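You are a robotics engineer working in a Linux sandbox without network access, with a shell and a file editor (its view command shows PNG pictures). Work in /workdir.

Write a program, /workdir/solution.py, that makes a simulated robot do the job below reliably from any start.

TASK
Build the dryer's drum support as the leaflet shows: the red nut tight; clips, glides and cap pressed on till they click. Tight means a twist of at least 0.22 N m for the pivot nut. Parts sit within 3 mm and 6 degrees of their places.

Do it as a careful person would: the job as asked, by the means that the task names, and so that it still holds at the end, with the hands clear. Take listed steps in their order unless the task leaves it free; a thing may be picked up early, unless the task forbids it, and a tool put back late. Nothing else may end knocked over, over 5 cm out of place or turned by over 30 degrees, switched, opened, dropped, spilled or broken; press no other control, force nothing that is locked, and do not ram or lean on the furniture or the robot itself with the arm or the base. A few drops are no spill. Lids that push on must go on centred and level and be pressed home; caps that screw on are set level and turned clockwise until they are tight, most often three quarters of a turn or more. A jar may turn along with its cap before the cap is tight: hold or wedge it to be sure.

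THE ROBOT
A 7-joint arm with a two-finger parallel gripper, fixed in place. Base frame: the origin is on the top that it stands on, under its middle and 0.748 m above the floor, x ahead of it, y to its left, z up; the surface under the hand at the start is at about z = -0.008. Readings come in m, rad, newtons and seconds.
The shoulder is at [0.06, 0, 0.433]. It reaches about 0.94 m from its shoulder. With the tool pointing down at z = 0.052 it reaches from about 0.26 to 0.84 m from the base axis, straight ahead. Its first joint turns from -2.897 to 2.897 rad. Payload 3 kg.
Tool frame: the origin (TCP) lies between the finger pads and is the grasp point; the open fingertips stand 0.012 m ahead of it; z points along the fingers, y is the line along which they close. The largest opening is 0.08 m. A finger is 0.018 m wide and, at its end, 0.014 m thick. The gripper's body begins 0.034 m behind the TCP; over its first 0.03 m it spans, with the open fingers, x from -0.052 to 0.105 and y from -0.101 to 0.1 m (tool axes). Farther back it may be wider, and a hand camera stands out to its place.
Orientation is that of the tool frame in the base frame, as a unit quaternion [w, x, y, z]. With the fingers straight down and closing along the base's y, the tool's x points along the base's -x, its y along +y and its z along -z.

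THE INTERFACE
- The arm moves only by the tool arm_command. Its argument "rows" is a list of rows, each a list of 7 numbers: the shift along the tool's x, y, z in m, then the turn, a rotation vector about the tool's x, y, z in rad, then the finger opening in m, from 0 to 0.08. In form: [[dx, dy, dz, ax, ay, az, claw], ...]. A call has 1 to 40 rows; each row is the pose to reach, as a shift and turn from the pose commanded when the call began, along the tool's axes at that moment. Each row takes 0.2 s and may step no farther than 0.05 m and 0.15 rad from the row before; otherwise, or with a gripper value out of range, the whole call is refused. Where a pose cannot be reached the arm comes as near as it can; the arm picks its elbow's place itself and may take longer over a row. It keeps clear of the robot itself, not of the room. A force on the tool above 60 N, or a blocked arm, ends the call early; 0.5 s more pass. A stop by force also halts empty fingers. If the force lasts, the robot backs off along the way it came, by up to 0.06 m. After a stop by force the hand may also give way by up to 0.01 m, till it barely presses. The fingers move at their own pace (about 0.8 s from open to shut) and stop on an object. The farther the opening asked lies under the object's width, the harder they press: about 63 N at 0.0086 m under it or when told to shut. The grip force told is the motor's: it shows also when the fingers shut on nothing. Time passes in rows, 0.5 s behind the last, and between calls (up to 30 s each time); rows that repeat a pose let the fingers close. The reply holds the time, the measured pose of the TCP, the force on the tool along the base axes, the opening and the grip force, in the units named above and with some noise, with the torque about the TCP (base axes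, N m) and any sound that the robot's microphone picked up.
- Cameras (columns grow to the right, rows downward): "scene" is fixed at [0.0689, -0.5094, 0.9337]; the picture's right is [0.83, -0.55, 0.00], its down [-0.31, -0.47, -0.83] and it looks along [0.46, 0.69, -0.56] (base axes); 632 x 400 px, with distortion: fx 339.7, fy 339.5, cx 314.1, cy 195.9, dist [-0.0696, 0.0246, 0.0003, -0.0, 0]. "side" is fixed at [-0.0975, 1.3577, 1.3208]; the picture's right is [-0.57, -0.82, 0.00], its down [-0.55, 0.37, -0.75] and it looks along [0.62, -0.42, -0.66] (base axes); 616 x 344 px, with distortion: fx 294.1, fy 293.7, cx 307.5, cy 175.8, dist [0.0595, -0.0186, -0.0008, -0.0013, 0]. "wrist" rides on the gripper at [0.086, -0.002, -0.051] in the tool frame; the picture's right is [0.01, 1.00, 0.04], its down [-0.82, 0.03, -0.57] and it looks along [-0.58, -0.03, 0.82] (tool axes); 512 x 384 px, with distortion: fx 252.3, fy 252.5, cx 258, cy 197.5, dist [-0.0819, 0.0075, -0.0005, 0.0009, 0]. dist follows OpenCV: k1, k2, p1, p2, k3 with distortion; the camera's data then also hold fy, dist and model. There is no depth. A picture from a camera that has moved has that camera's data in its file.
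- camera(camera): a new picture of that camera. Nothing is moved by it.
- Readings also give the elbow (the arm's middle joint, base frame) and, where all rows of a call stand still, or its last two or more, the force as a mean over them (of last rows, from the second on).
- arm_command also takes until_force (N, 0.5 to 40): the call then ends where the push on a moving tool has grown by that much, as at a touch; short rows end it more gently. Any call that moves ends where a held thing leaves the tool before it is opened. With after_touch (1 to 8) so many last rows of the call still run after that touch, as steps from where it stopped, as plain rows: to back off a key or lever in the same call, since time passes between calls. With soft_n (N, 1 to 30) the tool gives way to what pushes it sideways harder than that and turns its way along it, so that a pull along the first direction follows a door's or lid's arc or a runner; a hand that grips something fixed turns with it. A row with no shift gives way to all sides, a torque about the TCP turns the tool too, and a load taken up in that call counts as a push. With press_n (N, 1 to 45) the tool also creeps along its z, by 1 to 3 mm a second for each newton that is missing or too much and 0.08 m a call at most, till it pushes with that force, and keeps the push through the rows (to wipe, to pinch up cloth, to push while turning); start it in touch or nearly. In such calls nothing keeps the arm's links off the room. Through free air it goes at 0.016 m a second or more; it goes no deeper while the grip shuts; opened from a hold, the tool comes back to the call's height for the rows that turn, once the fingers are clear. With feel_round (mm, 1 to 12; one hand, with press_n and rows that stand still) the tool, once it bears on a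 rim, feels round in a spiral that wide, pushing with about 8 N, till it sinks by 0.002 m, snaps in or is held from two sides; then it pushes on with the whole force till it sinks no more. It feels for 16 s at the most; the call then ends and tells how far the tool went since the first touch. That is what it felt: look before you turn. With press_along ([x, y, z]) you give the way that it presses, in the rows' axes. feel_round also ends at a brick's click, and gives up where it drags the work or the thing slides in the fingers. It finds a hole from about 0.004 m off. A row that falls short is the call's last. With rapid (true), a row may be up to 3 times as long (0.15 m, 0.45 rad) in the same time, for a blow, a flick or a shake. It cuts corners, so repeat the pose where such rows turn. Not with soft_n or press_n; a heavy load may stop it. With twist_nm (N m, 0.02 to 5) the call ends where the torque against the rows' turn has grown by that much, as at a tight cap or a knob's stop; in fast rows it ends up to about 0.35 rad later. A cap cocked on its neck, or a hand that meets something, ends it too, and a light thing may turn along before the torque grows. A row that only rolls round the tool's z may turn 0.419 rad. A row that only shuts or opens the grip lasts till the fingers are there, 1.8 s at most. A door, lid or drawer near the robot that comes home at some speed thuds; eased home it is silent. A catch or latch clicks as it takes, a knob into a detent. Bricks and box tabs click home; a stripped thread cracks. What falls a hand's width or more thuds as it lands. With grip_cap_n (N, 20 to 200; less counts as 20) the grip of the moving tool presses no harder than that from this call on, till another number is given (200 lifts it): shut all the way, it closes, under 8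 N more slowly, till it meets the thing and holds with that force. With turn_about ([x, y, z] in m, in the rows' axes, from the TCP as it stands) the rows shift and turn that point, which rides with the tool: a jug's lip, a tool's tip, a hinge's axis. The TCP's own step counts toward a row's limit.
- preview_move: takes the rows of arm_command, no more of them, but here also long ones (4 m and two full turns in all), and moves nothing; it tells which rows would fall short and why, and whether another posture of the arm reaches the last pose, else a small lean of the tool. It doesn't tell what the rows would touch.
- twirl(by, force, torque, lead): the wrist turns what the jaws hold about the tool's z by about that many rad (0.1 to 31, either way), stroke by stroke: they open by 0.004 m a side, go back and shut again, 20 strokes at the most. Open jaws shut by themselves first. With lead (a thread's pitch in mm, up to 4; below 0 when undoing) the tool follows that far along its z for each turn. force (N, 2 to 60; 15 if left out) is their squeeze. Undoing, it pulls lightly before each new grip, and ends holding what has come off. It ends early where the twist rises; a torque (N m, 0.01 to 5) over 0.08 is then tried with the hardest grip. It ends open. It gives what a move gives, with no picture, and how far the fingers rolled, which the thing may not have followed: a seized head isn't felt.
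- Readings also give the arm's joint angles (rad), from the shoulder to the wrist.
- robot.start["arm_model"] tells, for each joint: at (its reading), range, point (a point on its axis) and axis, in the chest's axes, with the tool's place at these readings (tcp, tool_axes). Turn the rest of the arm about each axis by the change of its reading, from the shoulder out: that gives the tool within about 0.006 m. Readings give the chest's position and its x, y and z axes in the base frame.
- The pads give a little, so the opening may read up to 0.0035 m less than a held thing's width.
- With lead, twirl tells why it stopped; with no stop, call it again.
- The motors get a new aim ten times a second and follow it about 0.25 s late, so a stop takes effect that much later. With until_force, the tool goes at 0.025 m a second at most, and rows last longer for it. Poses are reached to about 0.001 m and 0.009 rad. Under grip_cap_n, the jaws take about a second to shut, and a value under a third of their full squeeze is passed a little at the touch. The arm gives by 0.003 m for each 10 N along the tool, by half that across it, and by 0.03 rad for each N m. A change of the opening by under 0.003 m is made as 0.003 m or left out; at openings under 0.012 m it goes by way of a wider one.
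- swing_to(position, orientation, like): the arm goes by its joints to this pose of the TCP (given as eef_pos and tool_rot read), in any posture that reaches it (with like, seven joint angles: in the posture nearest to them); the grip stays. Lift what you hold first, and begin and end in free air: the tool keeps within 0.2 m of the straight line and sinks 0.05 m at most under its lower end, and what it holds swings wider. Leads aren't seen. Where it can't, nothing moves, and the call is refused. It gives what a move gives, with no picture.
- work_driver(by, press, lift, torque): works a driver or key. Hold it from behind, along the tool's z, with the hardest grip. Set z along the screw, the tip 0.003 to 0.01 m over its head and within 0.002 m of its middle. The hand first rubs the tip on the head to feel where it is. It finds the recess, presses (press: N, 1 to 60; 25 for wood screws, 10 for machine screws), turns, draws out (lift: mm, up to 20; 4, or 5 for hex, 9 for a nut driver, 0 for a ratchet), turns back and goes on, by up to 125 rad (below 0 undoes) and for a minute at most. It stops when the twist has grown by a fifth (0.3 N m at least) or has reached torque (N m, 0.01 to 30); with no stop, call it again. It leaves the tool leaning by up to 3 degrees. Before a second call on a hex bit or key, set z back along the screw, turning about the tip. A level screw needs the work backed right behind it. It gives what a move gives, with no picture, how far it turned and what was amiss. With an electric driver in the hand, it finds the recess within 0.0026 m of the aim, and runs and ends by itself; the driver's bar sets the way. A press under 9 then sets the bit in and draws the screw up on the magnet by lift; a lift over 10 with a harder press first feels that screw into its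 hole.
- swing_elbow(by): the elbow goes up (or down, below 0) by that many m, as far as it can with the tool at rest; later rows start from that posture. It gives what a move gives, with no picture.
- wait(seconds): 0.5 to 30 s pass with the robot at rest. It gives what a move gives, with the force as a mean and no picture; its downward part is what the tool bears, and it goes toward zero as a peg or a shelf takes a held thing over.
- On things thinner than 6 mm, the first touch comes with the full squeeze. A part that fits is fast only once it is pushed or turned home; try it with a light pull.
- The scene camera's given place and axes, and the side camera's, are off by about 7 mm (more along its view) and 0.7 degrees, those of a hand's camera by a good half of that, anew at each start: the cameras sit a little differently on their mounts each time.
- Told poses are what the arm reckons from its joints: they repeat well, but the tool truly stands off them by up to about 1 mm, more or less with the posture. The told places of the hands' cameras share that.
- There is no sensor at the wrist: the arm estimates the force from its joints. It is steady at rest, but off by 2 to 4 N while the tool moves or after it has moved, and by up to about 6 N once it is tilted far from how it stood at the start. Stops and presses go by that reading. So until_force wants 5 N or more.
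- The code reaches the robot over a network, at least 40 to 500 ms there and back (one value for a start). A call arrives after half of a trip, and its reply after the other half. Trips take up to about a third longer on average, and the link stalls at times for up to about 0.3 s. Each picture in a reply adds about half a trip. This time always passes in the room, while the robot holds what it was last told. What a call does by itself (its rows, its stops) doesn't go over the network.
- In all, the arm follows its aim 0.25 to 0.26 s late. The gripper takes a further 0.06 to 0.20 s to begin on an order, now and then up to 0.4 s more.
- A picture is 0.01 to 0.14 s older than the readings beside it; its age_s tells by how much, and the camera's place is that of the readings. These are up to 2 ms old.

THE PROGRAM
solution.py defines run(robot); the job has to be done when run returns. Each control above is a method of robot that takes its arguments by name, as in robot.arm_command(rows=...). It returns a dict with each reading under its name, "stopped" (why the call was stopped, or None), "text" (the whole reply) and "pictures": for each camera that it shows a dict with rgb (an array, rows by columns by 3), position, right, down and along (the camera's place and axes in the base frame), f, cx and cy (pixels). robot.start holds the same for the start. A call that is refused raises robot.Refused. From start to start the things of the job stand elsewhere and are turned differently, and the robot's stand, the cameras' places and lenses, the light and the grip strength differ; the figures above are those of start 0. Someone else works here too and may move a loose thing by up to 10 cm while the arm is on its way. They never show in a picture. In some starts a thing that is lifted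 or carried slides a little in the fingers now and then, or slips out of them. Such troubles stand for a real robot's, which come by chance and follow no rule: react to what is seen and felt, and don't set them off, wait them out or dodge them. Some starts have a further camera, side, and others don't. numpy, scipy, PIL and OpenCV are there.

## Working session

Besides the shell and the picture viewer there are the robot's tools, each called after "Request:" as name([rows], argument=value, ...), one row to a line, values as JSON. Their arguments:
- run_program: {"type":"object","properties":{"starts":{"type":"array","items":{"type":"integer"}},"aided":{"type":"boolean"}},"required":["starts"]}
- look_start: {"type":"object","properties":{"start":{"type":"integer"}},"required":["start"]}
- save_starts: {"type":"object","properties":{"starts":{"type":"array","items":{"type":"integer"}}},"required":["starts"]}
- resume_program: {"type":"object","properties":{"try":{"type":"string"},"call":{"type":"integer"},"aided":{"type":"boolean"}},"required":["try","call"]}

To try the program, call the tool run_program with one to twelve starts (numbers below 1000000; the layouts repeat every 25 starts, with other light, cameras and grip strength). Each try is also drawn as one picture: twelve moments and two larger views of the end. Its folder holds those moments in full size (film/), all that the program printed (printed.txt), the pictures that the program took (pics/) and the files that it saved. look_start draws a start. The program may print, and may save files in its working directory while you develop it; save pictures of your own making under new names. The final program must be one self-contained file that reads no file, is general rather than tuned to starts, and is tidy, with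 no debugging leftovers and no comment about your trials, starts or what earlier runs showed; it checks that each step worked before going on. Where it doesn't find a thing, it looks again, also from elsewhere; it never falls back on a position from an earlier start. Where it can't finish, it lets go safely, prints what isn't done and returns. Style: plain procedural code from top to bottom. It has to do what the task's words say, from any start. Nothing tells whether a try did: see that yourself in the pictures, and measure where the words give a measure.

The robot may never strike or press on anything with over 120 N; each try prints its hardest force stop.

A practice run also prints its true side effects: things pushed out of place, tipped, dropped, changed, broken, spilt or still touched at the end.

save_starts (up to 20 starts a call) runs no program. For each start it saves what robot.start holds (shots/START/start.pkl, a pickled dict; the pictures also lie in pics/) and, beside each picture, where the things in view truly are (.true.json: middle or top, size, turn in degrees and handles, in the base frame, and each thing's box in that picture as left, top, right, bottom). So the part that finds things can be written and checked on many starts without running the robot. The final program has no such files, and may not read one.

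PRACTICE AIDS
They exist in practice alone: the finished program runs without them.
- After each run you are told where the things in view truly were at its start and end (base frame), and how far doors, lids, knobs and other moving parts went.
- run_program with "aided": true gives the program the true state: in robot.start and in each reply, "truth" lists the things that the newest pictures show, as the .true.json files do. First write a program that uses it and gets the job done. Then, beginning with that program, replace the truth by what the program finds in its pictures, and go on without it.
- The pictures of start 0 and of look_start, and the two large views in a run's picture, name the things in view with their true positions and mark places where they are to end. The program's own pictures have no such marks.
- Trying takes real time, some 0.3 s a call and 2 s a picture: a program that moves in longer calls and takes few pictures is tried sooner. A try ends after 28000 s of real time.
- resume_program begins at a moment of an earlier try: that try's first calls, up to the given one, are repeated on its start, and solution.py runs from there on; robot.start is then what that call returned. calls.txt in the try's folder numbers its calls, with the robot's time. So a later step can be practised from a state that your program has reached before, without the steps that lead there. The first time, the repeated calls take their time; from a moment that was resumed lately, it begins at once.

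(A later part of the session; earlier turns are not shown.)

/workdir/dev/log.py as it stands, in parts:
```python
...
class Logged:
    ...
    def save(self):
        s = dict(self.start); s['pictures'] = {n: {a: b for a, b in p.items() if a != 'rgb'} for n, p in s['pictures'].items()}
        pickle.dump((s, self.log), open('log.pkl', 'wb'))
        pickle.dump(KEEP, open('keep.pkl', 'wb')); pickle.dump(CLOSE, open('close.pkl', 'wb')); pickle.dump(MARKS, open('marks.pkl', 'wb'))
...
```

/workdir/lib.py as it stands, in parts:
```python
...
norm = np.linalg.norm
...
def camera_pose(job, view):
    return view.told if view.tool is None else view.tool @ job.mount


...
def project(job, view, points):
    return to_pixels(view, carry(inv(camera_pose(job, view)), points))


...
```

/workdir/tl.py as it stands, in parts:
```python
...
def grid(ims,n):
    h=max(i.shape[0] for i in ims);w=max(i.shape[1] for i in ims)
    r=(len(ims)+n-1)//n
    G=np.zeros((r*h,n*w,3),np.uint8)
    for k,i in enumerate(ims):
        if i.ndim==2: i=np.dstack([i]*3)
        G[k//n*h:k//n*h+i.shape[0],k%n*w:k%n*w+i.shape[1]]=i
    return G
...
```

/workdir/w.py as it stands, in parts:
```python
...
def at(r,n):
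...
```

```bash
cd /workdir && cat src/60_plan.py src/70_handle.py
```

```text
# ---------------------------------------------------------------- planning grips

def turns_about_z(count):
    return np.array([turned(Z * 2 * np.pi * k / count) for k in range(count)])


def hold(point, width, side=0.0, spare=4, cost=0.0):
    """Where a part can be held, in mm: the point between the pads, and how much less deep will also do."""
    return Record(point=np.array(point) * MM, width=width * MM, side=side, spare=spare, cost=cost)


ALIKE = {kind: turns_about_z({"glide": 2, "clip": 3, "idler arm": 1}.get(kind, 24)) for kind in COLOURS}
HOLDS = {
    "glide": [hold((0, 0, 9), 16, spare=6), hold((0, 0, 9), 32, np.pi / 2, spare=6, cost=0.4)],
    "spacer": [hold((0, 0, 8), 22, spare=6)],
    "roller": [hold((0, 0, 26), 26), hold((0, 0, 10), 74, cost=3)],
    "washer": [hold((0, 0, 3.8), 28)],
    "clip": [hold((3.3, 0, 7.5), 27, side) for side in (np.pi / 2, -np.pi / 2)],
    "idler arm": [hold((x, 0, 7.5), 28, side, cost=abs(x + 5) / 25 + (side == 0))
                  for x in (-5, 14, -25) for side in (np.pi, 0)]
    + [hold((ARM_AXLE, 0, 26), 10, side, spare=0, cost=5) for side in np.arange(12) * np.pi / 6],
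    "nut": [hold((0, 0, 11), 30, spare=6)],
    "pulley": [hold((0, 0, 13), 52, spare=6)],
    "cap": [hold((0, 0, 8.5), 20, spare=6)],
}
PAD = 0.006
APPROACH = 0.055
DETOUR = 4.0
LET_DROP = {"spacer": 0.018}


def orientations(kind):
    """Holds with the hand's lean, roll and skew against the part, the squarest first."""
    skews = (0,) if len(ALIKE[kind]) > 3 else (0, 0.25, -0.25, 0.45, -0.45)
    rolls = (0, 0.13, -0.13, 0.26, -0.26, 0.4, -0.4)
    choices = [Record(hold=at, lean=step * np.pi / 36, roll=roll, skew=skew, square=not (roll or skew),
                      cost=at.cost + 0.22 * abs(step) + 0.4 * max(0, abs(step) - 22) + 8 * (abs(roll) + abs(skew)))
               for at, step, roll, skew in product(HOLDS[kind], range(-36, 36), rolls, skews)]
    return sorted(choices, key=lambda choice: choice.cost + DETOUR * (not choice.square))


def grip_access(job, part, choice, obstacles):
    """The best way to take a part with this orientation of the hand, or None."""
    at, width = choice.hold, choice.hold.width * job.scale
    square, askew = (shifted(at.point * part.size) @ pointing_down(at.side + skew) @ turned(X * roll)
                     @ turned(Y * choice.lean) for roll, skew in ((0, 0), (choice.roll, choice.skew)))
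    frames = part.pose @ ALIKE[part.kind] @ askew
    frames = frames[(frames[:, 2, 2] < -0.55) & (np.abs(frames[:, 2, 1]) < 0.42)]
    if not len(frames):
        return None
    # A leaning finger best takes the part with its lower corner.
    up = unit(frames[:, 2, :3].mean(axis=0) * (1, 0, 1))
    corner = 0.008 * np.clip(up[0] / 0.45, -1, 1)
    asides = [(corner, 0.0)] + [(aside, 1.5) for aside in (-0.005, 0.0, 0.005) if abs(aside - corner) > 0.0025]
    backs = range(0, at.spare + 1, 2)
    shifts = np.array([shifted(X * aside - Z * (PAD + 0.005) + up * (back - 5) * MM)
                       for (aside, _), back in product(asides, backs)])
    costs = np.array([cost + 0.3 * back + 2.4 * (back * MM > part.shape.height)
                      for (_, cost), back in product(asides, backs)])
    own = blocks_of(new_thing(part.kind, np.eye(4), part.size))
    fits = clearance(own, swept(askew @ shifts, job.hand)) > 2 * MM
    gaps = [gap for gap in sorted({min(OPEN, width + more) for more in (0.016, 0.009, 0.004)}, reverse=True)
            if clearance(own, swept(askew @ shifts[:1], finger_points(gap)))[0] > 0.4 * MM]
    if not gaps or not fits.any():
        return None
    tools = (frames[:, None] @ shifts[fits]).reshape(-1, 4, 4)
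    access = best_access(job, tools, tools @ shifted(-Z * APPROACH), gaps, width, obstacles,
                         np.tile(costs[fits], len(frames)))
    if access:
        access.in_hand, access.width = inv(square @ shifts[fits][access.index % fits.sum()]), width
    return access


def tightness(room):
    return 1.5 * (1 - room / 0.015) ** 2 + 6 * ramp(room, 4 * MM, 0)


def best_access(job, tools, starts, gaps, width, obstacles, costs=0.0):
    """The best of these tool poses that the hand can go to in a straight line from its start, or None.

    The fingers need room at one of the gaps, and on their way from there to the width.
    """
    fingers = np.array([clearance(obstacles, swept(tools, finger_points(gap)), enough=MM) > 0.4 * MM
                        for gap in gaps + [width]])
    stretch = norm(tools[:, :3, 3] - 0.21 * tools[:, :3, 2] - job.arm.shoulder, axis=1)
    room = np.where(fingers[:-1].any(axis=0) & fingers[-1] & (stretch < 0.815), 0.015, 0)
    for share in (0, 0.15, 0.35, 0.65, 1):
        free = room > 0
        if free.any():
            poses = tools[free] + share * (starts[free] - tools[free])
            room[free] = np.minimum(room[free], clearance(obstacles, swept(poses, job.hand), enough=0.015))
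    narrower = fingers.argmax(axis=0)
    costs = costs + 0.4 * narrower
    free = np.array([k for k in np.argsort(costs + tightness(room)) if room[k] > 0])
    if not len(free):
        return None
    free = free[np.unique(tools[free, :3, :3].round(3), axis=0, return_index=True)[1]]
    index, joints = postures(job.arm, tools[free])
    if not len(index):
        return None
    index = free[index]
    before, reached = solve_joints(job.arm, starts[index], joints)
    room = np.minimum(room[index], link_clearance(job, obstacles, joints) - 3 * MM)
    costs = (costs[index] + tightness(room) + np.maximum(strain(job.arm, joints), strain(job.arm, before))
             + 0.05 * np.abs(before - job.joints).max(axis=1))
    for failed in job.failed:
        costs += 1.5 * (np.abs(before - failed).max(axis=1) < 0.2)
    costs[~reached | (room <= 0)] = np.inf
    best = np.argmin(costs)
    if costs[best] == np.inf:
        return None
    return Record(index=index[best], tool=tools[index[best]], start=starts[index[best]], joints=before[best],
                  room=room[best],  #dev
                  cost=costs[best], gap=gaps[narrower[index[best]]])


def base_of(job, seat):
    """The thing that bears a seat's post."""
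    arms = [thing for thing in job.things if thing.kind == "idler arm" and thing.seat]
    return arms[0] if arms and seat.kind in ("pulley", "cap") else job.bracket


def seat_pose(job, seat):
    base = base_of(job, seat)
    return base.pose @ placed(turned(Z * seat.yaw), (seat.place - (base.seat.place if base.seat else 0)) * job.scale)


def seat_access(job, part, seat, in_hand, width):
    """The best way to bring a part that is held like this to its place, or None."""
    pose, lowest = seat_pose(job, seat), LET_DROP.get(part.kind, 0.0) + (3.5 * MM if job.held else 0.5 * MM)
    tools, starts = (pose @ shifted(Z * height) @ ALIKE[part.kind] @ inv(in_hand)
                     for height in (lowest, seat.post * job.scale + 0.02))
    gaps = [min(OPEN, width + more) for more in (0.012, 0.005)]
    access = best_access(job, tools, starts, gaps, gaps[-1], obstacles_of(job, [part]))
    return access if access and access.cost < DETOUR * (2 if job.held else 1) else None


def best_grip(job, part, seat, obstacles):
    """The best way to take a part, if possible such that it can go straight to its place, or None."""
    best = None
    obstacles = [one for one in obstacles if distance_to(one, middle_of(part)) < 0.17 or one.half.max() > 0.1]
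    for choice in orientations(part.kind):
        if best and choice.cost + DETOUR * (not choice.square) > best.cost - 0.2:
            break
        access = grip_access(job, part, choice, obstacles)
        if access and (not best or access.cost + choice.cost < best.cost):
            onward = choice.square and seat_access(job, part, seat, access.in_hand, access.width)
            access.why = *np.degrees([choice.lean, choice.roll, choice.skew]).round().astype(int), (carry(access.in_hand, choice.hold.point * job.scale) * 1e3).round(), f"room {access.room * 1e3:.0f}", round(access.cost, 1), onward and round(onward.cost, 1)  #dev
            access.direct = bool(onward)
            access.cost += choice.cost + (onward.cost if onward else DETOUR)
            best = access if not best or access.cost < best.cost else best
    return best


def plan_taking(job, part, seat):
    """How to take a part; in a nook the hand gives up its margin to the basket and the leaflet."""
    light = [job.basket, job.leaflet]
    for less in (0, 0.004, 0.008):
        walls = [block(one.pose, less - one.half, one.half - less, one.rounding)
                 for thing in light for one in blocks_of(thing)]
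        access = best_grip(job, part, seat, obstacles_of(job, [part, *light]) + walls)
        if access:
            return access
    raise Setback(f"there is no room to take the {part.kind}")
# ---------------------------------------------------------------- taking, holding and putting down

def go_to(job, access):
    """Swings to the start of an access, with the fingers at its gap if they are empty."""
    job.tried = access.joints
    if not job.held and abs(job.gap - access.gap) > MM:
        move(job, grip=access.gap, rest=1)
    if not swing(job, access.joints, access.start):
        raise Setback("the arm found no free way")
    job.way_back = access.start


def check_hold(job):
    """Raises a setback if the fingers no longer hold the part."""
    if job.gap < 0.4 * job.width:
        part, job.held = job.held, None
        job.things, job.last_seen = others(job.things, [part]), [job.tool[:3, 3] * (1, 1, 0) + Z * job.table]
        raise Setback(f"the {part.kind} has slipped out of the fingers")


def take(job, part, access):
    """Grips a part and lifts it."""
    go_to(job, access)
    view, planned = take_view(job), part.pose
    fit(job, [part], [view], [resting(part, 0.005, 0.05, 0.003, 0.0005)], (6, 4, 3, 2, 1.5), job.things)
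    keep(job, "pre", view, [part], inv(planned) @ part.pose)  #dev
    if not views_of(job, middle_of(part), [view], 1):
        part.pose = planned
    elif likeness(job, part, [view]) < 0.35:
        raise Setback(f"the {part.kind} is no longer where it was")
    # A part that hardly rises from the ground is taken with the fingertips on the ground, and held lightly.
    thin = heights_of(job, part).max() < 0.006
    tool = part.pose @ inv(planned) @ access.tool
    move(job, tool @ shifted(-Z * 0.035), shifted(-Z * 0.0025 * thin) @ tool, step=0.01, until_force=10)
    tell("at", inv(tool) @ job.tool)  #dev
    short = carry(inv(job.tool), tool[:3, 3])
    if norm(short) > 0.005:
        raise Setback(f"the hand stopped short of the {part.kind}")
    move(job, grip=0, rest=2, grip_cap_n=20)
    if abs(job.gap + MM - access.width) > 0.005:
        move(job, grip=access.gap, rest=2)
        raise Setback(f"the fingers did not close well on the {part.kind}")
    job.held, job.width, job.in_hand = part, access.width, shifted(short * (1, 0, 1)) @ access.in_hand
    job.first_hold, part.gripped = job.in_hand, True
    move(job, job.tool, shifted(Z * 0.002) @ job.tool @ shifted(-Z * 0.005), access.start, step=0.012,
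         grip_cap_n=20 if thin else 200)
    check_hold(job)


def look_in_hand(job, view):
    """Finds how the held part sits in the fingers, also if it has slid or swivelled between them."""
    check_hold(job)
    part, across = job.held, view.tool[:3, 1]
    part.pose = view.tool @ job.in_hand
    fit(job, [part], [view], [resting(part, 0.015, 0.03, 0.0006, 0.0006, across)], (5, 3, 2, 1.5))
    if edge_match(job, part, [view]) < 0.65:
        pads = view.tool @ shifted(Z * PAD)
        swivels = [pads @ turned(Y * angle) @ inv(pads) for angle in np.arange(-6, 7) * 0.09]
        guesses = [new_thing(part.kind, swivel @ view.tool @ job.in_hand, part.size, True) for swivel in swivels]
        slides = flat_shifts(0.012, MM) @ view.tool[:3, [0, 2, 1]].T
        guesses = best_of(guesses, search(job, guesses, [view], slides, 2), 5)
        for guess in guesses:
            fit(job, [guess], [view], [resting(guess, 0.02, 0.05, 0.002, 0.0006, across)], (5, 4, 3, 2, 1.5))
        best = max(guesses, key=lambda guess: evidence(job, guess, [view]))
        print("   slid?", round(evidence(job, best, [view]) / (evidence(job, part, [view]) + 1e-9), 2))  #dev
        if evidence(job, best, [view]) > 2 * evidence(job, part, [view]):
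            part.pose = best.pose
    keep(job, "hand", view, [part], shifted(-Z * PAD) @ inv(view.tool) @ part.pose @ inv(job.in_hand) @ shifted(Z * PAD))  #dev
    job.in_hand = inv(view.tool) @ part.pose
    slip = job.in_hand @ inv(job.first_hold)
    if (edge_match(job, part, [view]) < 0.3 or norm(turn_of(slip)) > 0.45
            or norm(carry(slip, Z * PAD) - Z * PAD) > 0.008):
        raise Setback(f"the {part.kind} does not sit well in the fingers")


def let_go(job, gap, away):
    """Opens the fingers and draws the hand back."""
    part = job.held
    part.pose, part.gripped, job.held = job.tool @ job.in_hand, False, None
    move(job, grip=gap, rest=2)
    move(job, away)


def free_spots(job, part):
    """Level places within easy reach that have room all round, and how awkward they are."""
    spots = flat_grid(job.board.pose @ shifted(Z * 0.025), 0.45, 0.24, 0.03).reshape(-1, 3)
    spots = spots[[abs(board_edge(job, spot)[0]) > part.shape.radius + 0.025 for spot in spots]]
    obstacles = obstacles_of(job, [job.board])[1:]
    room = clearance(obstacles, spots[:, None] - Z * 0.01, enough=0.15) - part.shape.radius
    above = clearance(obstacles, spots[:, None] + Z * 0.05, enough=0.14)
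    out, spots[:, 2] = norm((spots - job.arm.shoulder)[:, :2], axis=1), ground(job, spots)
    costs = (8 * np.maximum(0, np.abs(out - 0.5) - 0.12) + 30 * np.maximum(0, 0.06 - room) + 15 * (0.14 - above)
             + norm(spots - job.tool[:3, 3], axis=1) + (spots[:, 2] <= job.table))
    best = [k for k in np.argsort(costs) if room[k] > 0.02][:24]
    return spots[best], costs[best]


def put_down(job):
    """Sets the held part down at a free spot, as nearly upright as the hand can lean."""
    part, obstacles, gap = job.held, obstacles_of(job), min(OPEN, job.gap + 0.014)
    spots, costs = free_spots(job, part)
    hanging = pointing_down(0) @ job.in_hand
    axis, angle = unit(np.cross(hanging[:3, 2], Z)), angle_between(hanging[:3, 2], Z)
    if not len(spots):
        raise Setback(f"there is no free spot for the {part.kind}")
    for turn in np.append(np.arange(min(angle, 0.95), 0, -0.05), 0):
        tool = turned(axis * turn) @ pointing_down(0)
        lowest = min(carry(tool @ job.in_hand, part.shape.corners * part.size)[:, 2].min(),
                     carry(tool, finger_points(gap))[:, 2].min() - MM)
        tools = np.vstack([shifted(spot - Z * lowest) @ turns_about_z(12) @ tool for spot in spots])
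        access = best_access(job, tools, shifted(Z * APPROACH) @ tools, [gap], gap, obstacles, np.repeat(costs, 12))
        if access and access.cost < costs[0] + 4:
            break
    else:
        raise Setback(f"there is no room to put the {part.kind} down")
    print("   down", np.degrees([angle, turn]).round(), access.tool[:3, 3].round(3), round(access.room, 4))  #dev
    go_to(job, access)
    move(job, access.tool, step=0.01, until_force=7)
    let_go(job, gap, access.start)
    job.last_seen = [middle_of(part)]
```

```bash
cd /workdir && cat src/75_mount.py src/80_job.py; cat dev/log.py
```

```text
# ---------------------------------------------------------------- mounting parts

PRESSED = ("glide", "clip", "cap")
SEATED = 0.0045
NUT_TIGHT, NUT_LEAD, NUT_TRAVEL = 0.22, 1.25, 0.007


def nearest_alike(kind, pose, like):
    """The pose, turned as the part's symmetry allows to come nearest to another."""
    if len(ALIKE[kind]) > 3:
        return pose @ turned(Z * heading((inv(pose) @ like)[:3, 0]))
    return min(pose @ ALIKE[kind], key=lambda one: norm(turn_of(inv(one) @ like)))


def refit_seat(job, seat, view):
    """Fits the bracket, and the idler arm if it bears the seat, to a close view; tells whether that worked."""
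    before, base = job.bracket.pose, base_of(job, seat)
    fit(job, [job.bracket], [view], [freedom(0.003, 0.01, 0.002, 0.0005)], (6, 4, 3, 2, 1.5), job.things)
    carry_along(job, before)
    keep(job, "bracket", view, [job.bracket], inv(before) @ job.bracket.pose)  #dev
    if base.seat:
        before = base.pose  #dev
        fit(job, [base], [view], [freedom(0, 0.01, 0.0005)], (4, 3, 2, 1.5), job.things)
        keep(job, "base", view, [base], inv(before) @ base.pose)  #dev
    return edge_match(job, job.bracket, [view], job.things) > 0.5


def line_up(job, seat):
    """Brings the held part over its post, checked by a look at both; gives the access and the part's place."""
    for _ in range(4):
        access = seat_access(job, job.held, seat, job.in_hand, job.width)
        if not access:
            break
        go_to(job, access)
        view = take_view(job)
        look_in_hand(job, view)
        if not refit_seat(job, seat, view):
            job.failed.append(access.joints)
            find_again(job, job.bracket, looks_at_bracket(job) + [view])
            continue
        home = nearest_alike(seat.kind, seat_pose(job, seat), job.held.pose)
        off = inv(home) @ job.held.pose
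        if norm(off[:2, 3]) < 0.01 and norm(turn_of(off)) < 0.12:
            return access, home
    raise Setback(f"the {seat.kind} cannot be brought to its place as it is held")


def push(job, force, *goals, rest=8, **options):
    """Presses along the bracket's posts."""
    along = -job.tool[:3, :3].T @ job.bracket.pose[:3, 2]
    return move(job, *goals, rest=rest, press_n=force, press_along=along.tolist(), **options)


def thread(job, seat, home):
    """Lowers the held part onto its post, feeling round where it bears; tells whether it went down."""
    def tool_at(height, turn=0.0):
        return home @ placed(turned(Z * turn), Z * height) @ inv(job.in_hand)

    def height():
        check_hold(job)
        tell("off", inv(home) @ job.tool @ job.in_hand)  #dev
        return (inv(home) @ job.tool @ job.in_hand)[2, 3]

    top, lowest = seat.post * job.scale, LET_DROP.get(seat.kind, -MM)
    down = lowest + 0.005 + NUT_TRAVEL * (seat.kind == "nut")
    move(job, tool_at(top + 0.012), tool_at(top + 0.004), step=0.006)
    move(job, tool_at(top + 0.002), tool_at(lowest), step=0.004, until_force=7)
    for spiral in (4, 0, 6):
        now = height()
        if job.clicked or now < down:
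            return True
        if spiral:
            push(job, 10, feel_round=spiral)
        else:
            push(job, 10, *(tool_at(now, 0.05 * np.sin(k * np.pi / 6)) for k in range(25)), rest=0)
    return job.clicked or height() < down


def set_in(job, seat):
    """Puts the held part on its post, presses it if it is to click, and lets go."""
    for _ in range(3):
        access, home = line_up(job, seat)
        job.clicked = False
        if thread(job, seat, home) or move(job, access.start, step=0.01, until_force=12)["stopped"]:
            break
        job.failed.append(access.joints)
    else:
        raise Setback(f"the {seat.kind} did not go onto its post")
    if seat.kind in PRESSED and not job.clicked:
        push(job, 25)
        push(job, 2, rest=5)
    let_go(job, access.gap, shifted(home[:3, 2] * APPROACH) @ job.tool)


def height_on_post(job, part, seat):
    """By a look, how high a part stands over its place; raises a setback if it is not on its post."""
    part.seat, views = seat, [take_view(job)]
    for side in (1.5, 1.5, None):
        if not refit_seat(job, seat, views[0]) and len(views) > 1:
            find_again(job, job.bracket, looks_at_bracket(job) + views)
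        part.pose = home = nearest_alike(part.kind, seat_pose(job, seat), part.pose)
        guesses = [new_thing(part.kind, home, part.size) for _ in range(2)]
        search(job, guesses[1:], views, np.outer(np.arange(3 * MM, seat.post * job.scale, MM), home[:3, 2]), 2)
        covers = others(job.things, [part])
        for guess in guesses:
            fit(job, [guess], views, [freedom(0.02, 0.03, 0.0005, 0.002)], (5, 4, 3, 2, 1.5), covers)
        matches = [edge_match(job, guess, views, covers) for guess in guesses]
        part.pose = guesses[np.argmax(matches)].pose
        keep(job, "after", views[0], [part], inv(home) @ part.pose)  #dev
        height = (inv(home) @ part.pose)[2, 3]
        if max(matches) > (0.45 if side is None else 0.6):
            return height
        if side:
            views = looks(job, [(middle_of(part), 0.16, 0.75, heading(job.tool[:3, 0]) + side)]) + views
    job.things, job.last_seen = others(job.things, [part]), [middle_of(part)]
    raise Setback(f"the {part.kind} is not on its post")


def reach_over(job, part, depth, gap, sweep):
    """Brings the upright hand down over a part on its post, till the fingertips are this deep under its top."""
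    top = ARM_THICK * MM if part.kind == "idler arm" else part.shape.height
    axis = placed(nearest_alike(part.kind, seat_pose(job, part.seat), part.pose), carry(part.pose, Z * top * job.scale))
    tools = axis @ shifted(Z * (0.012 - depth)) @ turns_about_z(24) @ pointing_down(0)
    obstacles = obstacles_of(job, [part, job.bracket])
    if sweep and clearance(obstacles, swept(tools, job.hand)).min() < 0:
        raise Setback(f"there is no room to turn the {part.kind}")
    access = best_access(job, tools, tools @ shifted(-Z * APPROACH), [gap], gap, obstacles)
    if not access:
        raise Setback(f"the hand cannot get over the {part.kind}")
    go_to(job, access)
    move(job, access.tool, step=0.01, until_force=7)


def press_home(job, part):
    """Presses on a part's top with the fingertips, which straddle a post that stands out."""
    reach_over(job, part, MM, 0.0 if part.kind in ("glide", "cap") else 0.0145 * job.scale, False)
    push(job, 25)
    if part.kind in PRESSED and not job.clicked:
        push(job, 45)
        if not job.clicked:
            move(job, job.tool @ shifted(Z * 0.002), step=0.001, rest=3)
    push(job, 2, rest=5)
    move(job, job.way_back)


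def tighten(job):
    """Nudges the nut on with the hardest grip; tells whether it bore the twist that makes it tight.

    The torque reading is off by another amount after each move, so only what fades from it as the pads give counts.
    """
    move(job, job.tool @ turned(-Z * 0.9), grip=job.width + 0.016)
    move(job, grip=0, rest=4, grip_cap_n=200, soft_n=3)
    twists, borne = [], 0.0
    while len(twists) < 10 and borne < 1.4 * NUT_TIGHT:
        loaded = move(job, job.tool @ turned(Z * 0.08))["wrist_torque"][2]
        twists.append(loaded - note(job, job.robot.wait(seconds=3))["wrist_torque"][2])
        borne = max(borne, sum(twists[-3:]) / 3)
    print("Twists", *np.round(twists, 2))  #dev
    move(job, grip=job.width + 0.016, rest=2)
    print(f"The nut bore a twist of {borne:.2f} N m.")
    return borne > NUT_TIGHT


def screw_down(job, part, cocked):
    """Runs the nut down, back first if it is cocked, and tightens it; tells whether it is tight."""
    reach_over(job, part, 0.007, job.width + 0.012, True)
    if cocked:
        note(job, job.robot.twirl(by=-4, force=35, lead=-NUT_LEAD))
    for spell in range(5):
        reply = note(job, job.robot.twirl(by=25, force=35, torque=1.6 * NUT_TIGHT, lead=NUT_LEAD))
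        tight = bool(reply["stopped"] or spell >= 2) and tighten(job)
        if tight:
            break
    move(job, job.tool @ shifted(-Z * APPROACH))
    job.way_back = None
    return tight


def make_fast(job, part, seat):
    """Works on a part on its post till it is down, has clicked if it is pressed, and is tight if it is the nut."""
    fast = job.clicked if part.kind in PRESSED else part.kind != "nut"
    for attempt in range(4):
        height = height_on_post(job, part, seat)
        if height < SEATED and fast:
            return True
        if attempt == 3:
            return False
        if part.kind == "nut":
            fast = screw_down(job, part, fast)
        else:
            press_home(job, part)
            fast |= job.clicked
# ---------------------------------------------------------------- the job

def draw_back(job):
    """Takes the hand back out the way that it went in."""
    move(job, rest=3)
    if job.way_back is not None:
        move(job, job.way_back, step=0.01, until_force=25)


def put_on(job, seat):
    """One step of the leaflet, begun anew after each setback; tells whether it is done."""
    job.failed, job.tried = [], job.joints
    for _ in range(12):
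        try:
            if job.held:
                check_hold(job)
                put_down(job)
            part = next((thing for thing in job.things if thing.seat is seat), None)
            if not part:
                part = seek(job, seat.kind)
                access = plan_taking(job, part, seat)
                print("   plan", *access.why)  #dev
                take(job, part, access)
                if not access.direct:
                    continue
                set_in(job, seat)
            return make_fast(job, part, seat)
        except (Setback, job.robot.Refused) as setback:
            print(f"Setback: {setback}.")
            job.failed.append(job.tried)
            draw_back(job)
    return False


def clear_hands(job):
    """Sets down what is still held and lifts the hand away."""
    if job.held:
        drop = heights_of(job, new_thing(job.held.kind, job.tool @ job.in_hand, job.scale)).min()
        move(job, shifted(-Z * drop) @ job.tool, until_force=7)
        let_go(job, job.gap + 0.014, shifted(Z * APPROACH) @ job.tool)
    if not look_at(job, job.tool[:3, 3] * (1, 1, 0), 0.35):
        move(job, shifted(Z * 0.05) @ job.tool, until_force=10)


def run(robot):
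    job, todo = new_job(robot), list(SEATS)
    try:
        survey(job)
        while todo and put_on(job, todo[0]):
            todo.pop(0)
    except (Setback, robot.Refused) as setback:
        print(f"Stopped: {setback}.")
    try:
        clear_hands(job)
    except (Setback, robot.Refused) as setback:
        print(f"The hand may not be clear: {setback}.")
    print("Not done: " + ", ".join(seat.kind for seat in todo) if todo else "The drum support is built.")
import pickle, time, re as _re
class Logged:
    def __init__(self, robot):
        self.r = robot; self.start = robot.start; self.Refused = robot.Refused; self.log = []; self.n = 0
        self.truth = robot.start.get('truth'); self.loud = True
    def __getattr__(self, name):
        def call(**k):
            self.n += 1
            try: r = getattr(self.r, name)(**k)
            except self.Refused as e:
                self.log.append((name, k, str(e))); print('#', self.n, name, 'REFUSED', e); raise
            if 'truth' in r: self.truth = r['truth']
            c = dict(r); c['pictures'] = {n: {a: b for a, b in p.items() if a != 'rgb'} for n, p in (r.get('pictures') or {}).items()}
            self.log.append((name, k, c))
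            if name != 'camera' and (name != 'swing_to' or r['stopped']) and self.loud:
                t = ' | '.join(l for l in r['text'].split('\n') if l and not _re.match('mean force|time_s|eef_pos|tool_rot|wrist_|finger_gap|grip_force|joint|elbow|chest', l))
                o = {a: b for a, b in k.items() if a not in ('rows', 'like', 'position', 'orientation')}
                if t or 'press_n' in o or r.get('finger_gap') != self.__dict__.get('g'): self.g = r.get('finger_gap'); o.pop('press_along', 0); print('#', self.n, name[:5], *o.values(), *([r['wrist_force'], r['finger_gap'], r['grip_force']] if 'eef_pos' in r else []), t.replace('the force on the tool changed by as much as was asked; the commanded pose now lies on the row\'s line, as far along as the tool got','TOUCH')[:400])
            return r
        return call
    def save(self):
        s = dict(self.start); s['pictures'] = {n: {a: b for a, b in p.items() if a != 'rgb'} for n, p in s['pictures'].items()}
        pickle.dump((s, self.log), open('log.pkl', 'wb'))
        pickle.dump(KEEP, open('keep.pkl', 'wb')); pickle.dump(CLOSE, open('close.pkl', 'wb')); pickle.dump(MARKS, open('marks.pkl', 'wb'))
KEEP = []; MARKS = []
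def tell(tag, d, *more):
    print('  ', tag, *(f'{x:.1f}' for x in d[:3, 3] * 1e3), '|', *(f'{x:.1f}' for x in np.degrees(turn_of(d))), *more)
def keep(job, tag, v, th, d):
    KEEP.append((tag, job.robot.n, v.tool, v.gap, job.mount, [(t.kind, t.pose, t.size) for t in th]))
    tell(f'{tag}@{job.robot.n}', d, f'm{edge_match(job, th[0], [v], job.things):.2f}')
def mark(job, seat):
    print('=====', seat.kind, 'call', job.robot.n, 'cpu', round(time.process_time()))
    MARKS.append((job.robot.n, job.mount, job.table, job.white, job.scale, [(t.kind, t.pose, t.size, [k for k, x in enumerate(SEATS) if x is t.seat]) for t in job.things]))

CLOSE = []
def state(job):
    return (job.robot.n, job.mount, job.table, job.white, job.scale, [(t.kind, t.pose, t.size, [k for k, x in enumerate(SEATS) if x is t.seat]) for t in job.things])
def restore(job, st):
    _, job.mount, job.table, job.white, job.scale, th = st
    job.things = [new_thing(k, np.array(p), np.array(s)) for k, p, s, _ in th]
    for t, x in zip(job.things, th):
        t.seat = SEATS[x[3][0]] if x[3] else None
        if t.kind in ('board', 'bracket', 'leaflet', 'basket'): setattr(job, t.kind, t)
    job.hand = hand_points(job.mount); job.unseen = 0.035
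def closely(job, part, spot, views):
    CLOSE.append((state(job), part.kind, spot, [(v.n, v.gap) for v in views], part.pose))
    print(f'   close@{job.robot.n}', len(views), (middle_of(part) * 1e3).round(), part.pose[2, :3].round(2), round(part.score, 2), round(part.lead, 2))
_tv, _po, _run = take_view, put_on, run
def take_view(job):
    v = _tv(job); v.n = job.robot.n; return v
def put_on(job, seat):
    mark(job, seat); return _po(job, seat)
def run(robot):
    import sys, io, traceback
    robot = Logged(robot); real = sys.stdout; sys.stdout = buf = io.StringIO()
    try: _run(robot)
    except Exception: print('CRASH', traceback.format_exc()[-700:].replace('\n', ' | '))
    finally:
        sys.stdout = real; robot.save(); open('dev.txt', 'w').write(buf.getvalue())
        print('\n'.join(l[:110 if l[0] != 'C' else 800] for l in buf.getvalue().split('\n') if l[:1].isupper() and l != 'Setback: test.')[-900:])
```

```bash
cd /workdir && grep -n "washer" runs/024_start10014/dev.txt | head -20; awk '/===== washer/{f=1} f' runs/024_start10014/dev.txt | cut -c1-220 | head -70; cat d.py w.py c1.py
```

```text
121:===== washer call 181 cpu 52
139:===== washer call 200 cpu 54
147:Setback: the fingers did not close well on the washer.
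148:   gone ['washer'] missing ['washer'] @ 214
149:   gone [] missing ['washer'] @ 216
150:   gone [] missing ['washer'] @ 218
151:   gone [] missing ['washer'] @ 220
152:   gone [] missing ['washer'] @ 222
154:   gone [] missing ['washer'] @ 226
155:   gone [] missing ['washer'] @ 228
156:   gone [] missing ['washer'] @ 230
157:   gone [] missing ['washer'] @ 232
158:   gone [] missing ['washer'] @ 234
159:   gone [] missing ['washer'] @ 236
160:   gone [] missing ['washer'] @ 238
161:   gone [] missing ['washer'] @ 240
162:   gone [] missing ['washer'] @ 242
163:   gone [] missing ['washer'] @ 244
164:   gone [] missing ['washer'] @ 246
165:   gone [] missing ['washer'] @ 248
===== washer call 181 cpu 52
   close@185 2 [231.  30.  15.] [-0. -0.  1.] 0.85 1.0
   plan 0 0 0 [-0. -0.  6.] room 13 0.8 0.1
# 186 arm_c [0.0, -0.7, -1.2] 0.0435 0.0 
   pre@188 -0.2 0.4 0.2 | 0.0 0.1 -0.0 m0.83
   at 0.3 0.4 0.8 | -0.2 -0.1 -0.0
# 190 arm_c 20 [-1.3, 0.3, 1.2] 0.0265 17.9 
# 191 arm_c 200 [-0.6, 1.7, -1.6] 0.0255 58.1 
   hand@194 -0.2 0.3 -0.0 | -3.1 1.5 -0.0 m0.70
   bracket@194 0.1 1.2 0.8 | -0.1 -0.2 0.1 m0.85
# 195 arm_c [0.4, 1.7, -1.4] 0.0253 57.8 
# 196 arm_c 7 [-1.1, -0.7, -0.2] 0.0253 57.9 stopped in row 6: TOUCH
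   off -0.1 1.1 4.5 | 0.3 0.0 0.1
# 197 arm_c 10 4 [-1.3, 1.5, 2.5] 0.0253 57.7 the tool went since the first touch: [-0.0007, -0.0009, -0.0053] | stopped in row 8: it sank and bears again, or is held from two sides; the commanded pose is now the measure
   off 2.5 0.9 -3.0 | 0.7 0.5 0.1
# 198 arm_c [-1.4, 0.5, 0.8] 0.0393 0.0 
   bracket@200 -0.1 -0.0 -0.3 | 0.1 -0.0 0.1 m0.87
   after@200 -0.1 0.1 1.0 | -0.1 0.3 0.0 m0.81
===== washer call 200 cpu 54
   close@204 2 [269.  75.  15.] [-0. -0.  1.] 0.86 1.0
   plan 0 0 0 [ 0. -0.  6.] room 15 0.7 0.1
# 205 arm_c [1.0, 0.2, -1.3] 0.0432 0.1 
   pre@207 -0.4 0.2 0.0 | -0.0 0.0 -0.0 m0.87
   at -0.0 0.7 -0.1 | -0.1 0.2 -0.1
# 209 arm_c 20 [-10.8, 4.2, 1.5] 0.0182 15.7 
# 210 arm_c [-0.1, 1.1, 0.1] 0.044 0.2 
Setback: the fingers did not close well on the washer.
   gone ['washer'] missing ['washer'] @ 214
   gone [] missing ['washer'] @ 216
   gone [] missing ['washer'] @ 218
   gone [] missing ['washer'] @ 220
   gone [] missing ['washer'] @ 222
   close@224 2 [271.  85.  14.] [0. 0. 1.] 0.21 1.0
   gone [] missing ['washer'] @ 226
   gone [] missing ['washer'] @ 228
   gone [] missing ['washer'] @ 230
   gone [] missing ['washer'] @ 232
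   gone [] missing ['washer'] @ 234
   gone [] missing ['washer'] @ 236
   gone [] missing ['washer'] @ 238
   gone [] missing ['washer'] @ 240
   gone [] missing ['washer'] @ 242
   gone [] missing ['washer'] @ 244
   gone [] missing ['washer'] @ 246
   gone [] missing ['washer'] @ 248
   gone [] missing ['washer'] @ 250
   gone [] missing ['washer'] @ 252
   gone [] missing ['washer'] @ 254
   moved? basket 0.37
   again basket@258 1.2 -0.1 0.0 | 0.0 -0.0 0.1 m0.84
   gone [] missing ['washer'] @ 258
   gone [] missing ['washer'] @ 261
   gone [] missing ['washer'] @ 263
   gone [] missing ['washer'] @ 265
   gone [] missing ['washer'] @ 267
   gone [] missing ['washer'] @ 269
Setback: the washer was not found.
   gone [] missing ['washer'] @ 272
   gone [] missing ['washer'] @ 274
   gone [] missing ['washer'] @ 276
   gone [] missing ['washer'] @ 278
   gone [] missing ['washer'] @ 280
   gone [] missing ['washer'] @ 282
   gone [] missing ['washer'] @ 284
   close@286 2 [271.  85.  14.] [0. 0. 1.] 0.21 1.0
   gone [] missing ['washer'] @ 288
   gone [] missing ['washer'] @ 290
   gone [] missing ['washer'] @ 292
   gone [] missing ['washer'] @ 294
   gone [] missing ['washer'] @ 297
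# d.py RUN kind[#n] [first last]: part of dev.txt
import sys,re,glob,warnings
d=sorted(glob.glob(f'/workdir/runs/*{sys.argv[1]}'))[-1]
secs=open(d+'/dev.txt').read().split('===== ')[1:]
k=sys.argv[2].split('#');secs=[s for s in secs if s.startswith(k[0])]
if len(k)>1: secs=[secs[int(k[1])-1]]
L=''.join(secs).split('\n')
if len(sys.argv)>3: L=L[int(sys.argv[3]):int(sys.argv[4])]
t='\n'.join(l.strip()[:190] for l in L if not re.match(r'# \d+ arm_c \[.*\] [\d.]+ 0\.\d $',l))
for a,b in (('it sank and bears again.*','SANK'),('the tool went since the first touch','went'),(r'stopped in row \d+: ',''),('arm_c ',''),('-0\.0\\b','0'),('\\b0\.0\\b','0'),(' +',' ')): t=re.sub(a,b,t)
print(t)
# w.py RUN call...: nearest obstacles at the pose after a call; draws all things in the last picture before it
from m0 import *
import sys,os
def restore(job, st):
    _, job.mount, job.table, job.white, job.scale, th = st
    job.things = [new_thing(k, np.array(p), np.array(s)) for k, p, s, _ in th]
    for t, x in zip(job.things, th):
        t.seat = SEATS[x[3][0]] if x[3] else None
        if t.kind in ('board', 'bracket', 'leaflet', 'basket'): setattr(job, t.kind, t)
    job.hand = hand_points(job.mount); job.unseen = 0.035
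def at(r,n):
    d,st,log=runlog(r);job=new_job(Record(start=st,n=n))
    S=[c[0] for c in pickle.load(open(d+'/close.pkl','rb'))]+pickle.load(open(d+'/marks.pkl','rb'))
    restore(job,max([s for s in S if s[0]<=n],key=lambda s:s[0]))
    def view(k):
        while log[k-1][0]!='camera': k-=1
        g=job.gap;job.gap=[l[2]['finger_gap'] for l in log[:k] if 'finger_gap' in l[2]][-1];v=make_view(job,picture(d,log,k),True);job.gap=g;v.n=k;return v
    note(job,[l[2] for l in log[:n] if 'finger_gap' in l[2]][-1])
    return job,view,log
if __name__=='__main__':
  ims=[]
  for a in sys.argv[1:]:
    if 'start' in a: r=a;continue
    n=int(a);job,view,log=at(r,n);o=[]
    for t in job.things:
        for nm,P in(('hand',job.hand),('fing',finger_points(job.gap))):
            D=np.min([distance_to(b,carry(job.tool,P)) for b in blocks_of(t)],axis=0)
            if D.min()<.02:o.append(f'{t.kind}-{nm} {D.min()*1e3:.1f} {(P[D.argmin()]*1e3).round()}')
        c=link_clearance(job,blocks_of(t),job.joints[None])[0]
        if c<.03:o.append(f'{t.kind}-link {c*1e3:.0f}')
    print(r,n,job.tool[:3,3],'table',round(job.table,4),*o,sep='; ')
    v=view(n);im=draw(job,v,[t for t in job.things if t.kind!='stand'],np.array((0,0,512,384)),f=1.5,others=job.things,gam=.8)[::-1,::-1].copy();cv2.putText(im,f'{r[-3:]} {v.n}',(5,20),0,.6,(255,255,0),2);ims.append(im)
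  save(os.environ.get('O','a'),grid(ims,2))
# c1.py RUN call... : redo part_at for the close looks ending at these calls and draw
from w import *
def closes(r): return pickle.load(open(rundir(r)+'/close.pkl','rb'))
def crop(job,v,th,f=300,tag='',gam=.6):
    c=project(job,v,middle_of(th[0]));h=max(22,np.ptp(project(job,v,carry(th[0].pose,th[0].shape.corners)),axis=0).max()*.75)
    im=draw(job,v,th,np.array((c[0]-h,c[1]-h,c[0]+h,c[1]+h)),f=f,others=th,gam=gam)[::-1,::-1].copy();cv2.putText(im,f'{v.n} {tag}',(5,16),0,.5,(255,255,0),1);return im
if __name__=='__main__':
  ims=[]
  for a in sys.argv[1:]:
    if 'start' in a: r=a;continue
    job,view,log=at(r,int(a));C=[c for c in closes(r) if c[0][0]==int(a)]
    if C:
        st,kind,spot,vs,pose=C[0];restore(job,st);V=[view(n) for n,g in vs];p=part_at(job,kind,spot,V,len(V)>2);print(a,kind,middle_of(p).round(4),p.pose[2,:3].round(2),round(p.score,2),round(p.lead,2))
        ims+=[crop(job,v,[p]) for v in V]
    else:
        for tag,n,tool,gap,mount,th in pickle.load(open(rundir(r)+'/keep.pkl','rb')):
            if n==int(a) and tag!='bracket': ims.append(crop(job,view(n),[new_thing(*t) for t in th],tag=tag))
  save('a',grid(ims,5))
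```

```bash
cd /workdir && grep -n -i -B8 -A6 "60 N\|above\|blocked" runs/024_start164/dev.txt | cut -c1-330 | head -60
```

```text
(no output)
```

```bash
cd /workdir; cat tl.py | head -80; grep -n "stopped" runs/024_start164/dev.txt | grep -v "TOUCH\|sank" | cut -c1-360 | head -20
```

```text
import pickle,json,glob,numpy as np,cv2
def truth(s):
    out={}
    for f in sorted(glob.glob(f'shots/{s}/pics/*.true.json')):
        for t in json.load(open(f))['things']:
            out[(t['name'],tuple(t['centre']))]=t
    return list(out.values())
def start(s): return pickle.load(open(f'shots/{s}/start.pkl','rb'))
def grid(ims,n):
    h=max(i.shape[0] for i in ims);w=max(i.shape[1] for i in ims)
    r=(len(ims)+n-1)//n
    G=np.zeros((r*h,n*w,3),np.uint8)
    for k,i in enumerate(ims):
        if i.ndim==2: i=np.dstack([i]*3)
        G[k//n*h:k//n*h+i.shape[0],k%n*w:k%n*w+i.shape[1]]=i
    return G
def save(n,im): cv2.imwrite('/workdir/v/'+n+'.png',im[...,::-1] if im.ndim==3 else im)
def proj(c,P):
    P=np.asarray(P,float);Rc=np.array([c['right'],c['down'],c['along']])
    X=(P-c['position'])@Rc.T
    x=X[...,0]/X[...,2];y=X[...,1]/X[...,2];r=x*x+y*y;k1,k2,p1,p2,_=c['dist'];g=1+k1*r+k2*r*r
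    return np.stack([c['f']*(x*g+2*p1*x*y+p2*(r+2*x*x))+c['cx'],c['fy']*(y*g+p1*(r+2*y*y)+2*p2*x*y)+c['cy']],-1)
def draw(job,view,things,box=None,f=4,others=(),gam=1.0,dots=True):
    import lib
    if box is None:
        p=np.vstack([lib.project(job,view,lib.carry(t.pose,t.shape.corners*t.size)) for t in things]);c=(p.min(0)+p.max(0))/2;h=(p.max(0)-p.min(0)).max()/2*1.15+4
        box=(c[0]-h,c[1]-h,c[0]+h,c[1]+h)
    if f>20: f=f/(box[2]-box[0])
    M=np.array([[f,0,-box[0]*f],[0,f,-box[1]*f]])
    im=cv2.warpAffine((255*(view.rgb/255.)**gam).astype(np.uint8),M,(int(round((box[2]-box[0])*f)),int(round((box[3]-box[1])*f))),flags=cv2.INTER_CUBIC)
    for t in things if dots else []:
        for p in lib.seen_edges(job,view,t,others).pixels:
            q=np.rint((p-box[:2])*f).astype(int)
            if 0<=q[0]<im.shape[1] and 0<=q[1]<im.shape[0]: im[q[1],q[0]]=(0,255,255) if t.kind not in('bracket','leaflet','basket','glide','pulley') else (255,0,0)
    return im
def survey(s):
    import lib
    st,log,T=pickle.load(open(sorted(glob.glob(f'/workdir/runs/*start{s}/survey.pkl'))[-1],'rb'))
    return lib.new_job(lib.Record(start=st)),log,T
KIND={'drum support bracket':'bracket','idler arm':'idler arm','idler pulley':'pulley','drum roller':'roller','fiber washer':'washer','brass spacer':'spacer','pivot nut':'nut','axle cap':'cap','triangle clip':'clip','drum glide':'glide','green work board':'board','drum support leaflet':'leaflet'}
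SV=[100,101,102,103,104,105,106,107,109,110,112,113,114,119,120,121]
def calibrated(s):
    import lib
    job,V,T=survey(s);job.mount,job.table,job.white,th=pickle.load(open('/workdir/cal.pkl','rb'))[s]
    job.things=[lib.new_thing(*t) for t in th];job.board,job.bracket,job.leaflet=job.things[1:4];job.scale=job.bracket.size[0]
    return job,V,T
def rundir(r):
    return r if '/' in str(r) else sorted(glob.glob(f'/workdir/runs/*{r}'))[-1]
def runlog(r):
    d=rundir(r);st,log=pickle.load(open(d+'/log.pkl','rb'))
    for n,p in st['pictures'].items(): p['rgb']=cv2.imread(f'{d}/pics/000_{n}.png')[...,::-1].copy()
    return d,st,log
def picture(d,log,n):
    p=dict(log[n-1][2]['pictures']['wrist']);p['rgb']=cv2.imread(sorted(glob.glob(d+'/pics/*_wrist.png'),key=lambda f:int(f.split('/')[-1].split('_')[0]))[sum(l[0]=='camera' for l in log[:n])])[...,::-1].copy();return p
def kept(r):
    import lib
    d,st,log=runlog(r);job=lib.new_job(lib.Record(start=st));out=[]
    for tag,n,tool,gap,mount,th in pickle.load(open(d+'/keep.pkl','rb')):
        job.mount=mount;job.gap=gap
        out.append((tag,n,lib.make_view(job,picture(d,log,n),True),[lib.new_thing(*t) for t in th]))
    return job,out
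199:# 286 arm_c 25 [1.1, 0.0, 1.3] 0.0149 0.1 heard: snap | stops so far: 1, the hardest at 70 N | stopped in row 3: the force on the tool passed its limit at 70 N (the readings are from after the stop); the commanded pose is now the measured one
242:# 328 twirl 25 35 0.35200000000000004 1.25 [0.0, -0.4, 0.9] 0.0439 0.2 stops so far: 1, the hardest at 70 N | fingers rolled: 13.963 | strokes: 7 | stopped: the twist at the wrist rose to the torque asked for
```

```bash
cd /workdir && cat > x1.py <<'E'
from w import *
r=sys.argv[1]; P=np.array(eval(sys.argv[2])); ims=[]
for n in map(int,sys.argv[3:]):
    job,view,log=at(r,n); v=view(n); c=project(job,v,P); d=norm(camera_pose(job,v)[:3,3]-P); h=252*0.04/d
    M=np.array([[200/h,0,200-c[0]*200/h],[0,200/h,200-c[1]*200/h]])
    im=cv2.warpAffine(v.rgb,M,(400,400),flags=cv2.INTER_CUBIC)[::-1,::-1].copy(); cv2.putText(im,str(v.n),(5,16),0,.5,(255,255,0),1); ims.append(im)
save('a',grid(ims,3))
E
python3 -W ignore x1.py 024_start10014 "(0.271,0.078,0.016)" 204 207 214 222 224 286
```

```text
(no output)
```

View /workdir/v/a.png

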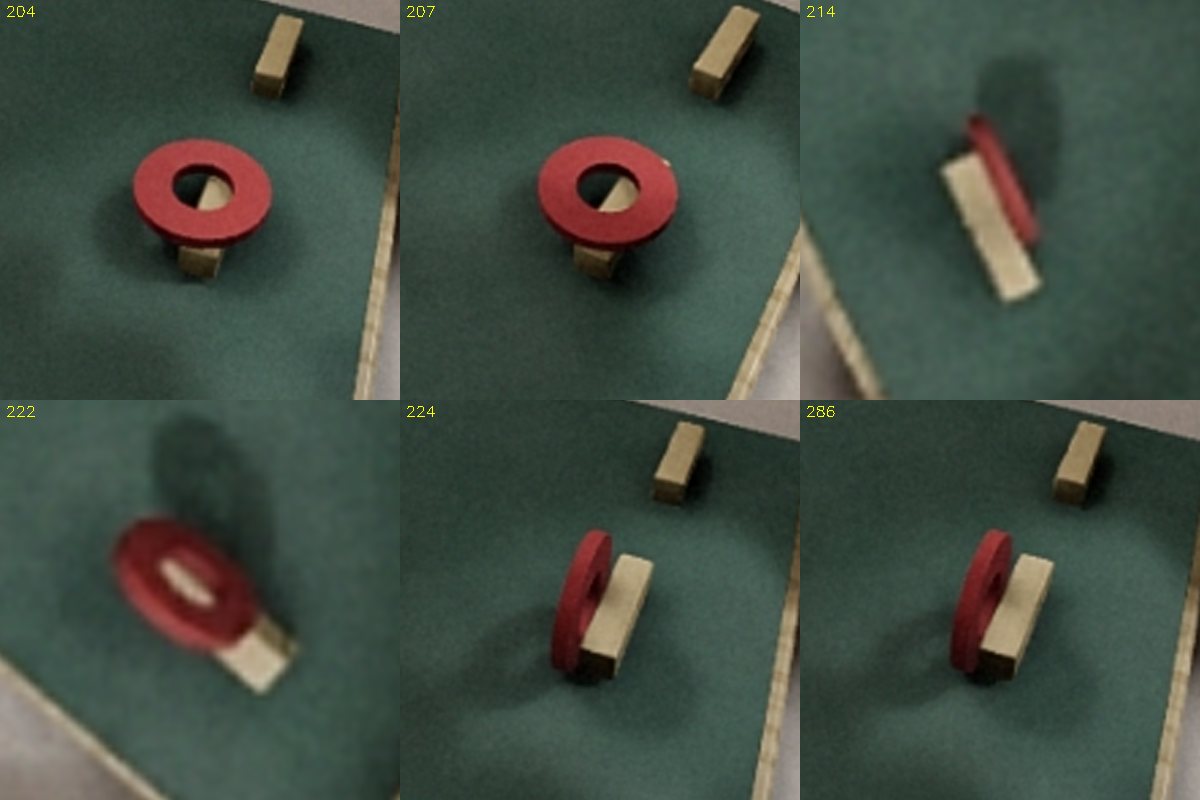

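```bash
cd /workdir && sed -n 180,210p runs/024_start164/dev.txt | cut -c1-300
```

```text
   close@265 2 [ 845. -152.    7.] [-0.36 -0.09  0.93] 0.9 0.91
   plan 30 0 0 [-6. -0.  7.] room 15 0.5 0.2
# 266 arm_c [0.1, -1.4, -0.2] 0.0356 0.1 
   pre@268 0.3 0.2 0.4 | 0.1 0.0 0.1 m0.83
   at -0.6 0.6 -0.9 | 0.3 -0.2 -0.1
# 270 arm_c 20 [0.1, 1.3, -1.9] 0.0257 17.6 
   hand@274 -0.1 0.8 -0.3 | -0.5 0.4 0.2 m0.71
   bracket@274 -1.7 -1.0 -0.2 | -0.1 0.0 0.2 m0.87
# 276 arm_c 7 [-2.5, 1.6, 1.2] 0.0257 30.1 stopped in row 3: TOUCH
   off 0.4 -0.3 11.4 | -0.2 -0.0 0.0
# 277 arm_c 10 4 [-1.4, 0.3, 3.6] 0.0257 29.5 the tool went since the first touch: [-0.0013, -0.0003, -0.0081] | stopped in row 8: it sank and bears again, or is held from two sides; the commanded pose is now the measured one
   off -0.3 1.3 3.0 | -0.2 0.5 -0.1
# 278 arm_c 25 [-6.7, 0.2, 22.5] 0.0257 29.3 
# 279 arm_c 2 [-1.3, -0.8, 2.4] 0.0257 29.5 
# 280 arm_c [-0.8, -0.9, 0.9] 0.0386 0.1 
   bracket@282 0.1 -0.1 -0.2 | -0.0 -0.0 0.0 m0.87
   after@282 -0.3 0.4 2.8 | -0.6 -0.1 0.3 m0.80
# 283 arm_c [-1.7, 1.1, 1.8] 0.0149 0.0 
# 285 arm_c 7 [-0.2, -1.1, 0.1] 0.0149 0.1 stopped in row 6: TOUCH
# 286 arm_c 25 [1.1, 0.0, 1.3] 0.0149 0.1 heard: snap | stops so far: 1, the hardest at 70 N | stopped in row 3: the force on the tool passed its limit at 70 N (the readings are from after the stop); the commanded pose is now the measured one
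# 287 arm_c 2 [1.5, -0.5, 3.2] 0.0149 0.1 stops so far: 1, the hardest at 70 N
# 288 arm_c [0.3, 0.1, -0.9] 0.0149 0.1 stops so far: 1, the hardest at 70 N
   bracket@289 -0.4 1.1 1.2 | 0.0 0.1 -0.1 m0.84
   after@289 0.1 0.4 0.3 | -0.5 -0.0 0.2 m0.73
===== idler arm call 289 cpu 56
   close@293 2 [600.   4.  26.] [0. 0. 1.] 0.92 0.87
   plan 0 0 0 [0. 0. 6.] room 14 0.1 0.1
# 294 arm_c [2.9, -0.3, -0.8] 0.0436 0.0 stops so far: 1, the hardest at 70 N
   pre@296 0.1 -0.1 0.3 | -0.0 -0.0 -0.0 m0.94
# 297 arm_c 10 [-1.1, 0.2, 0.6] 0.0436 0.1 stops so far: 1, the hardest at 70 N
   at -0.1 -0.2 0.2 | 0.0 -0.0 0.3
```

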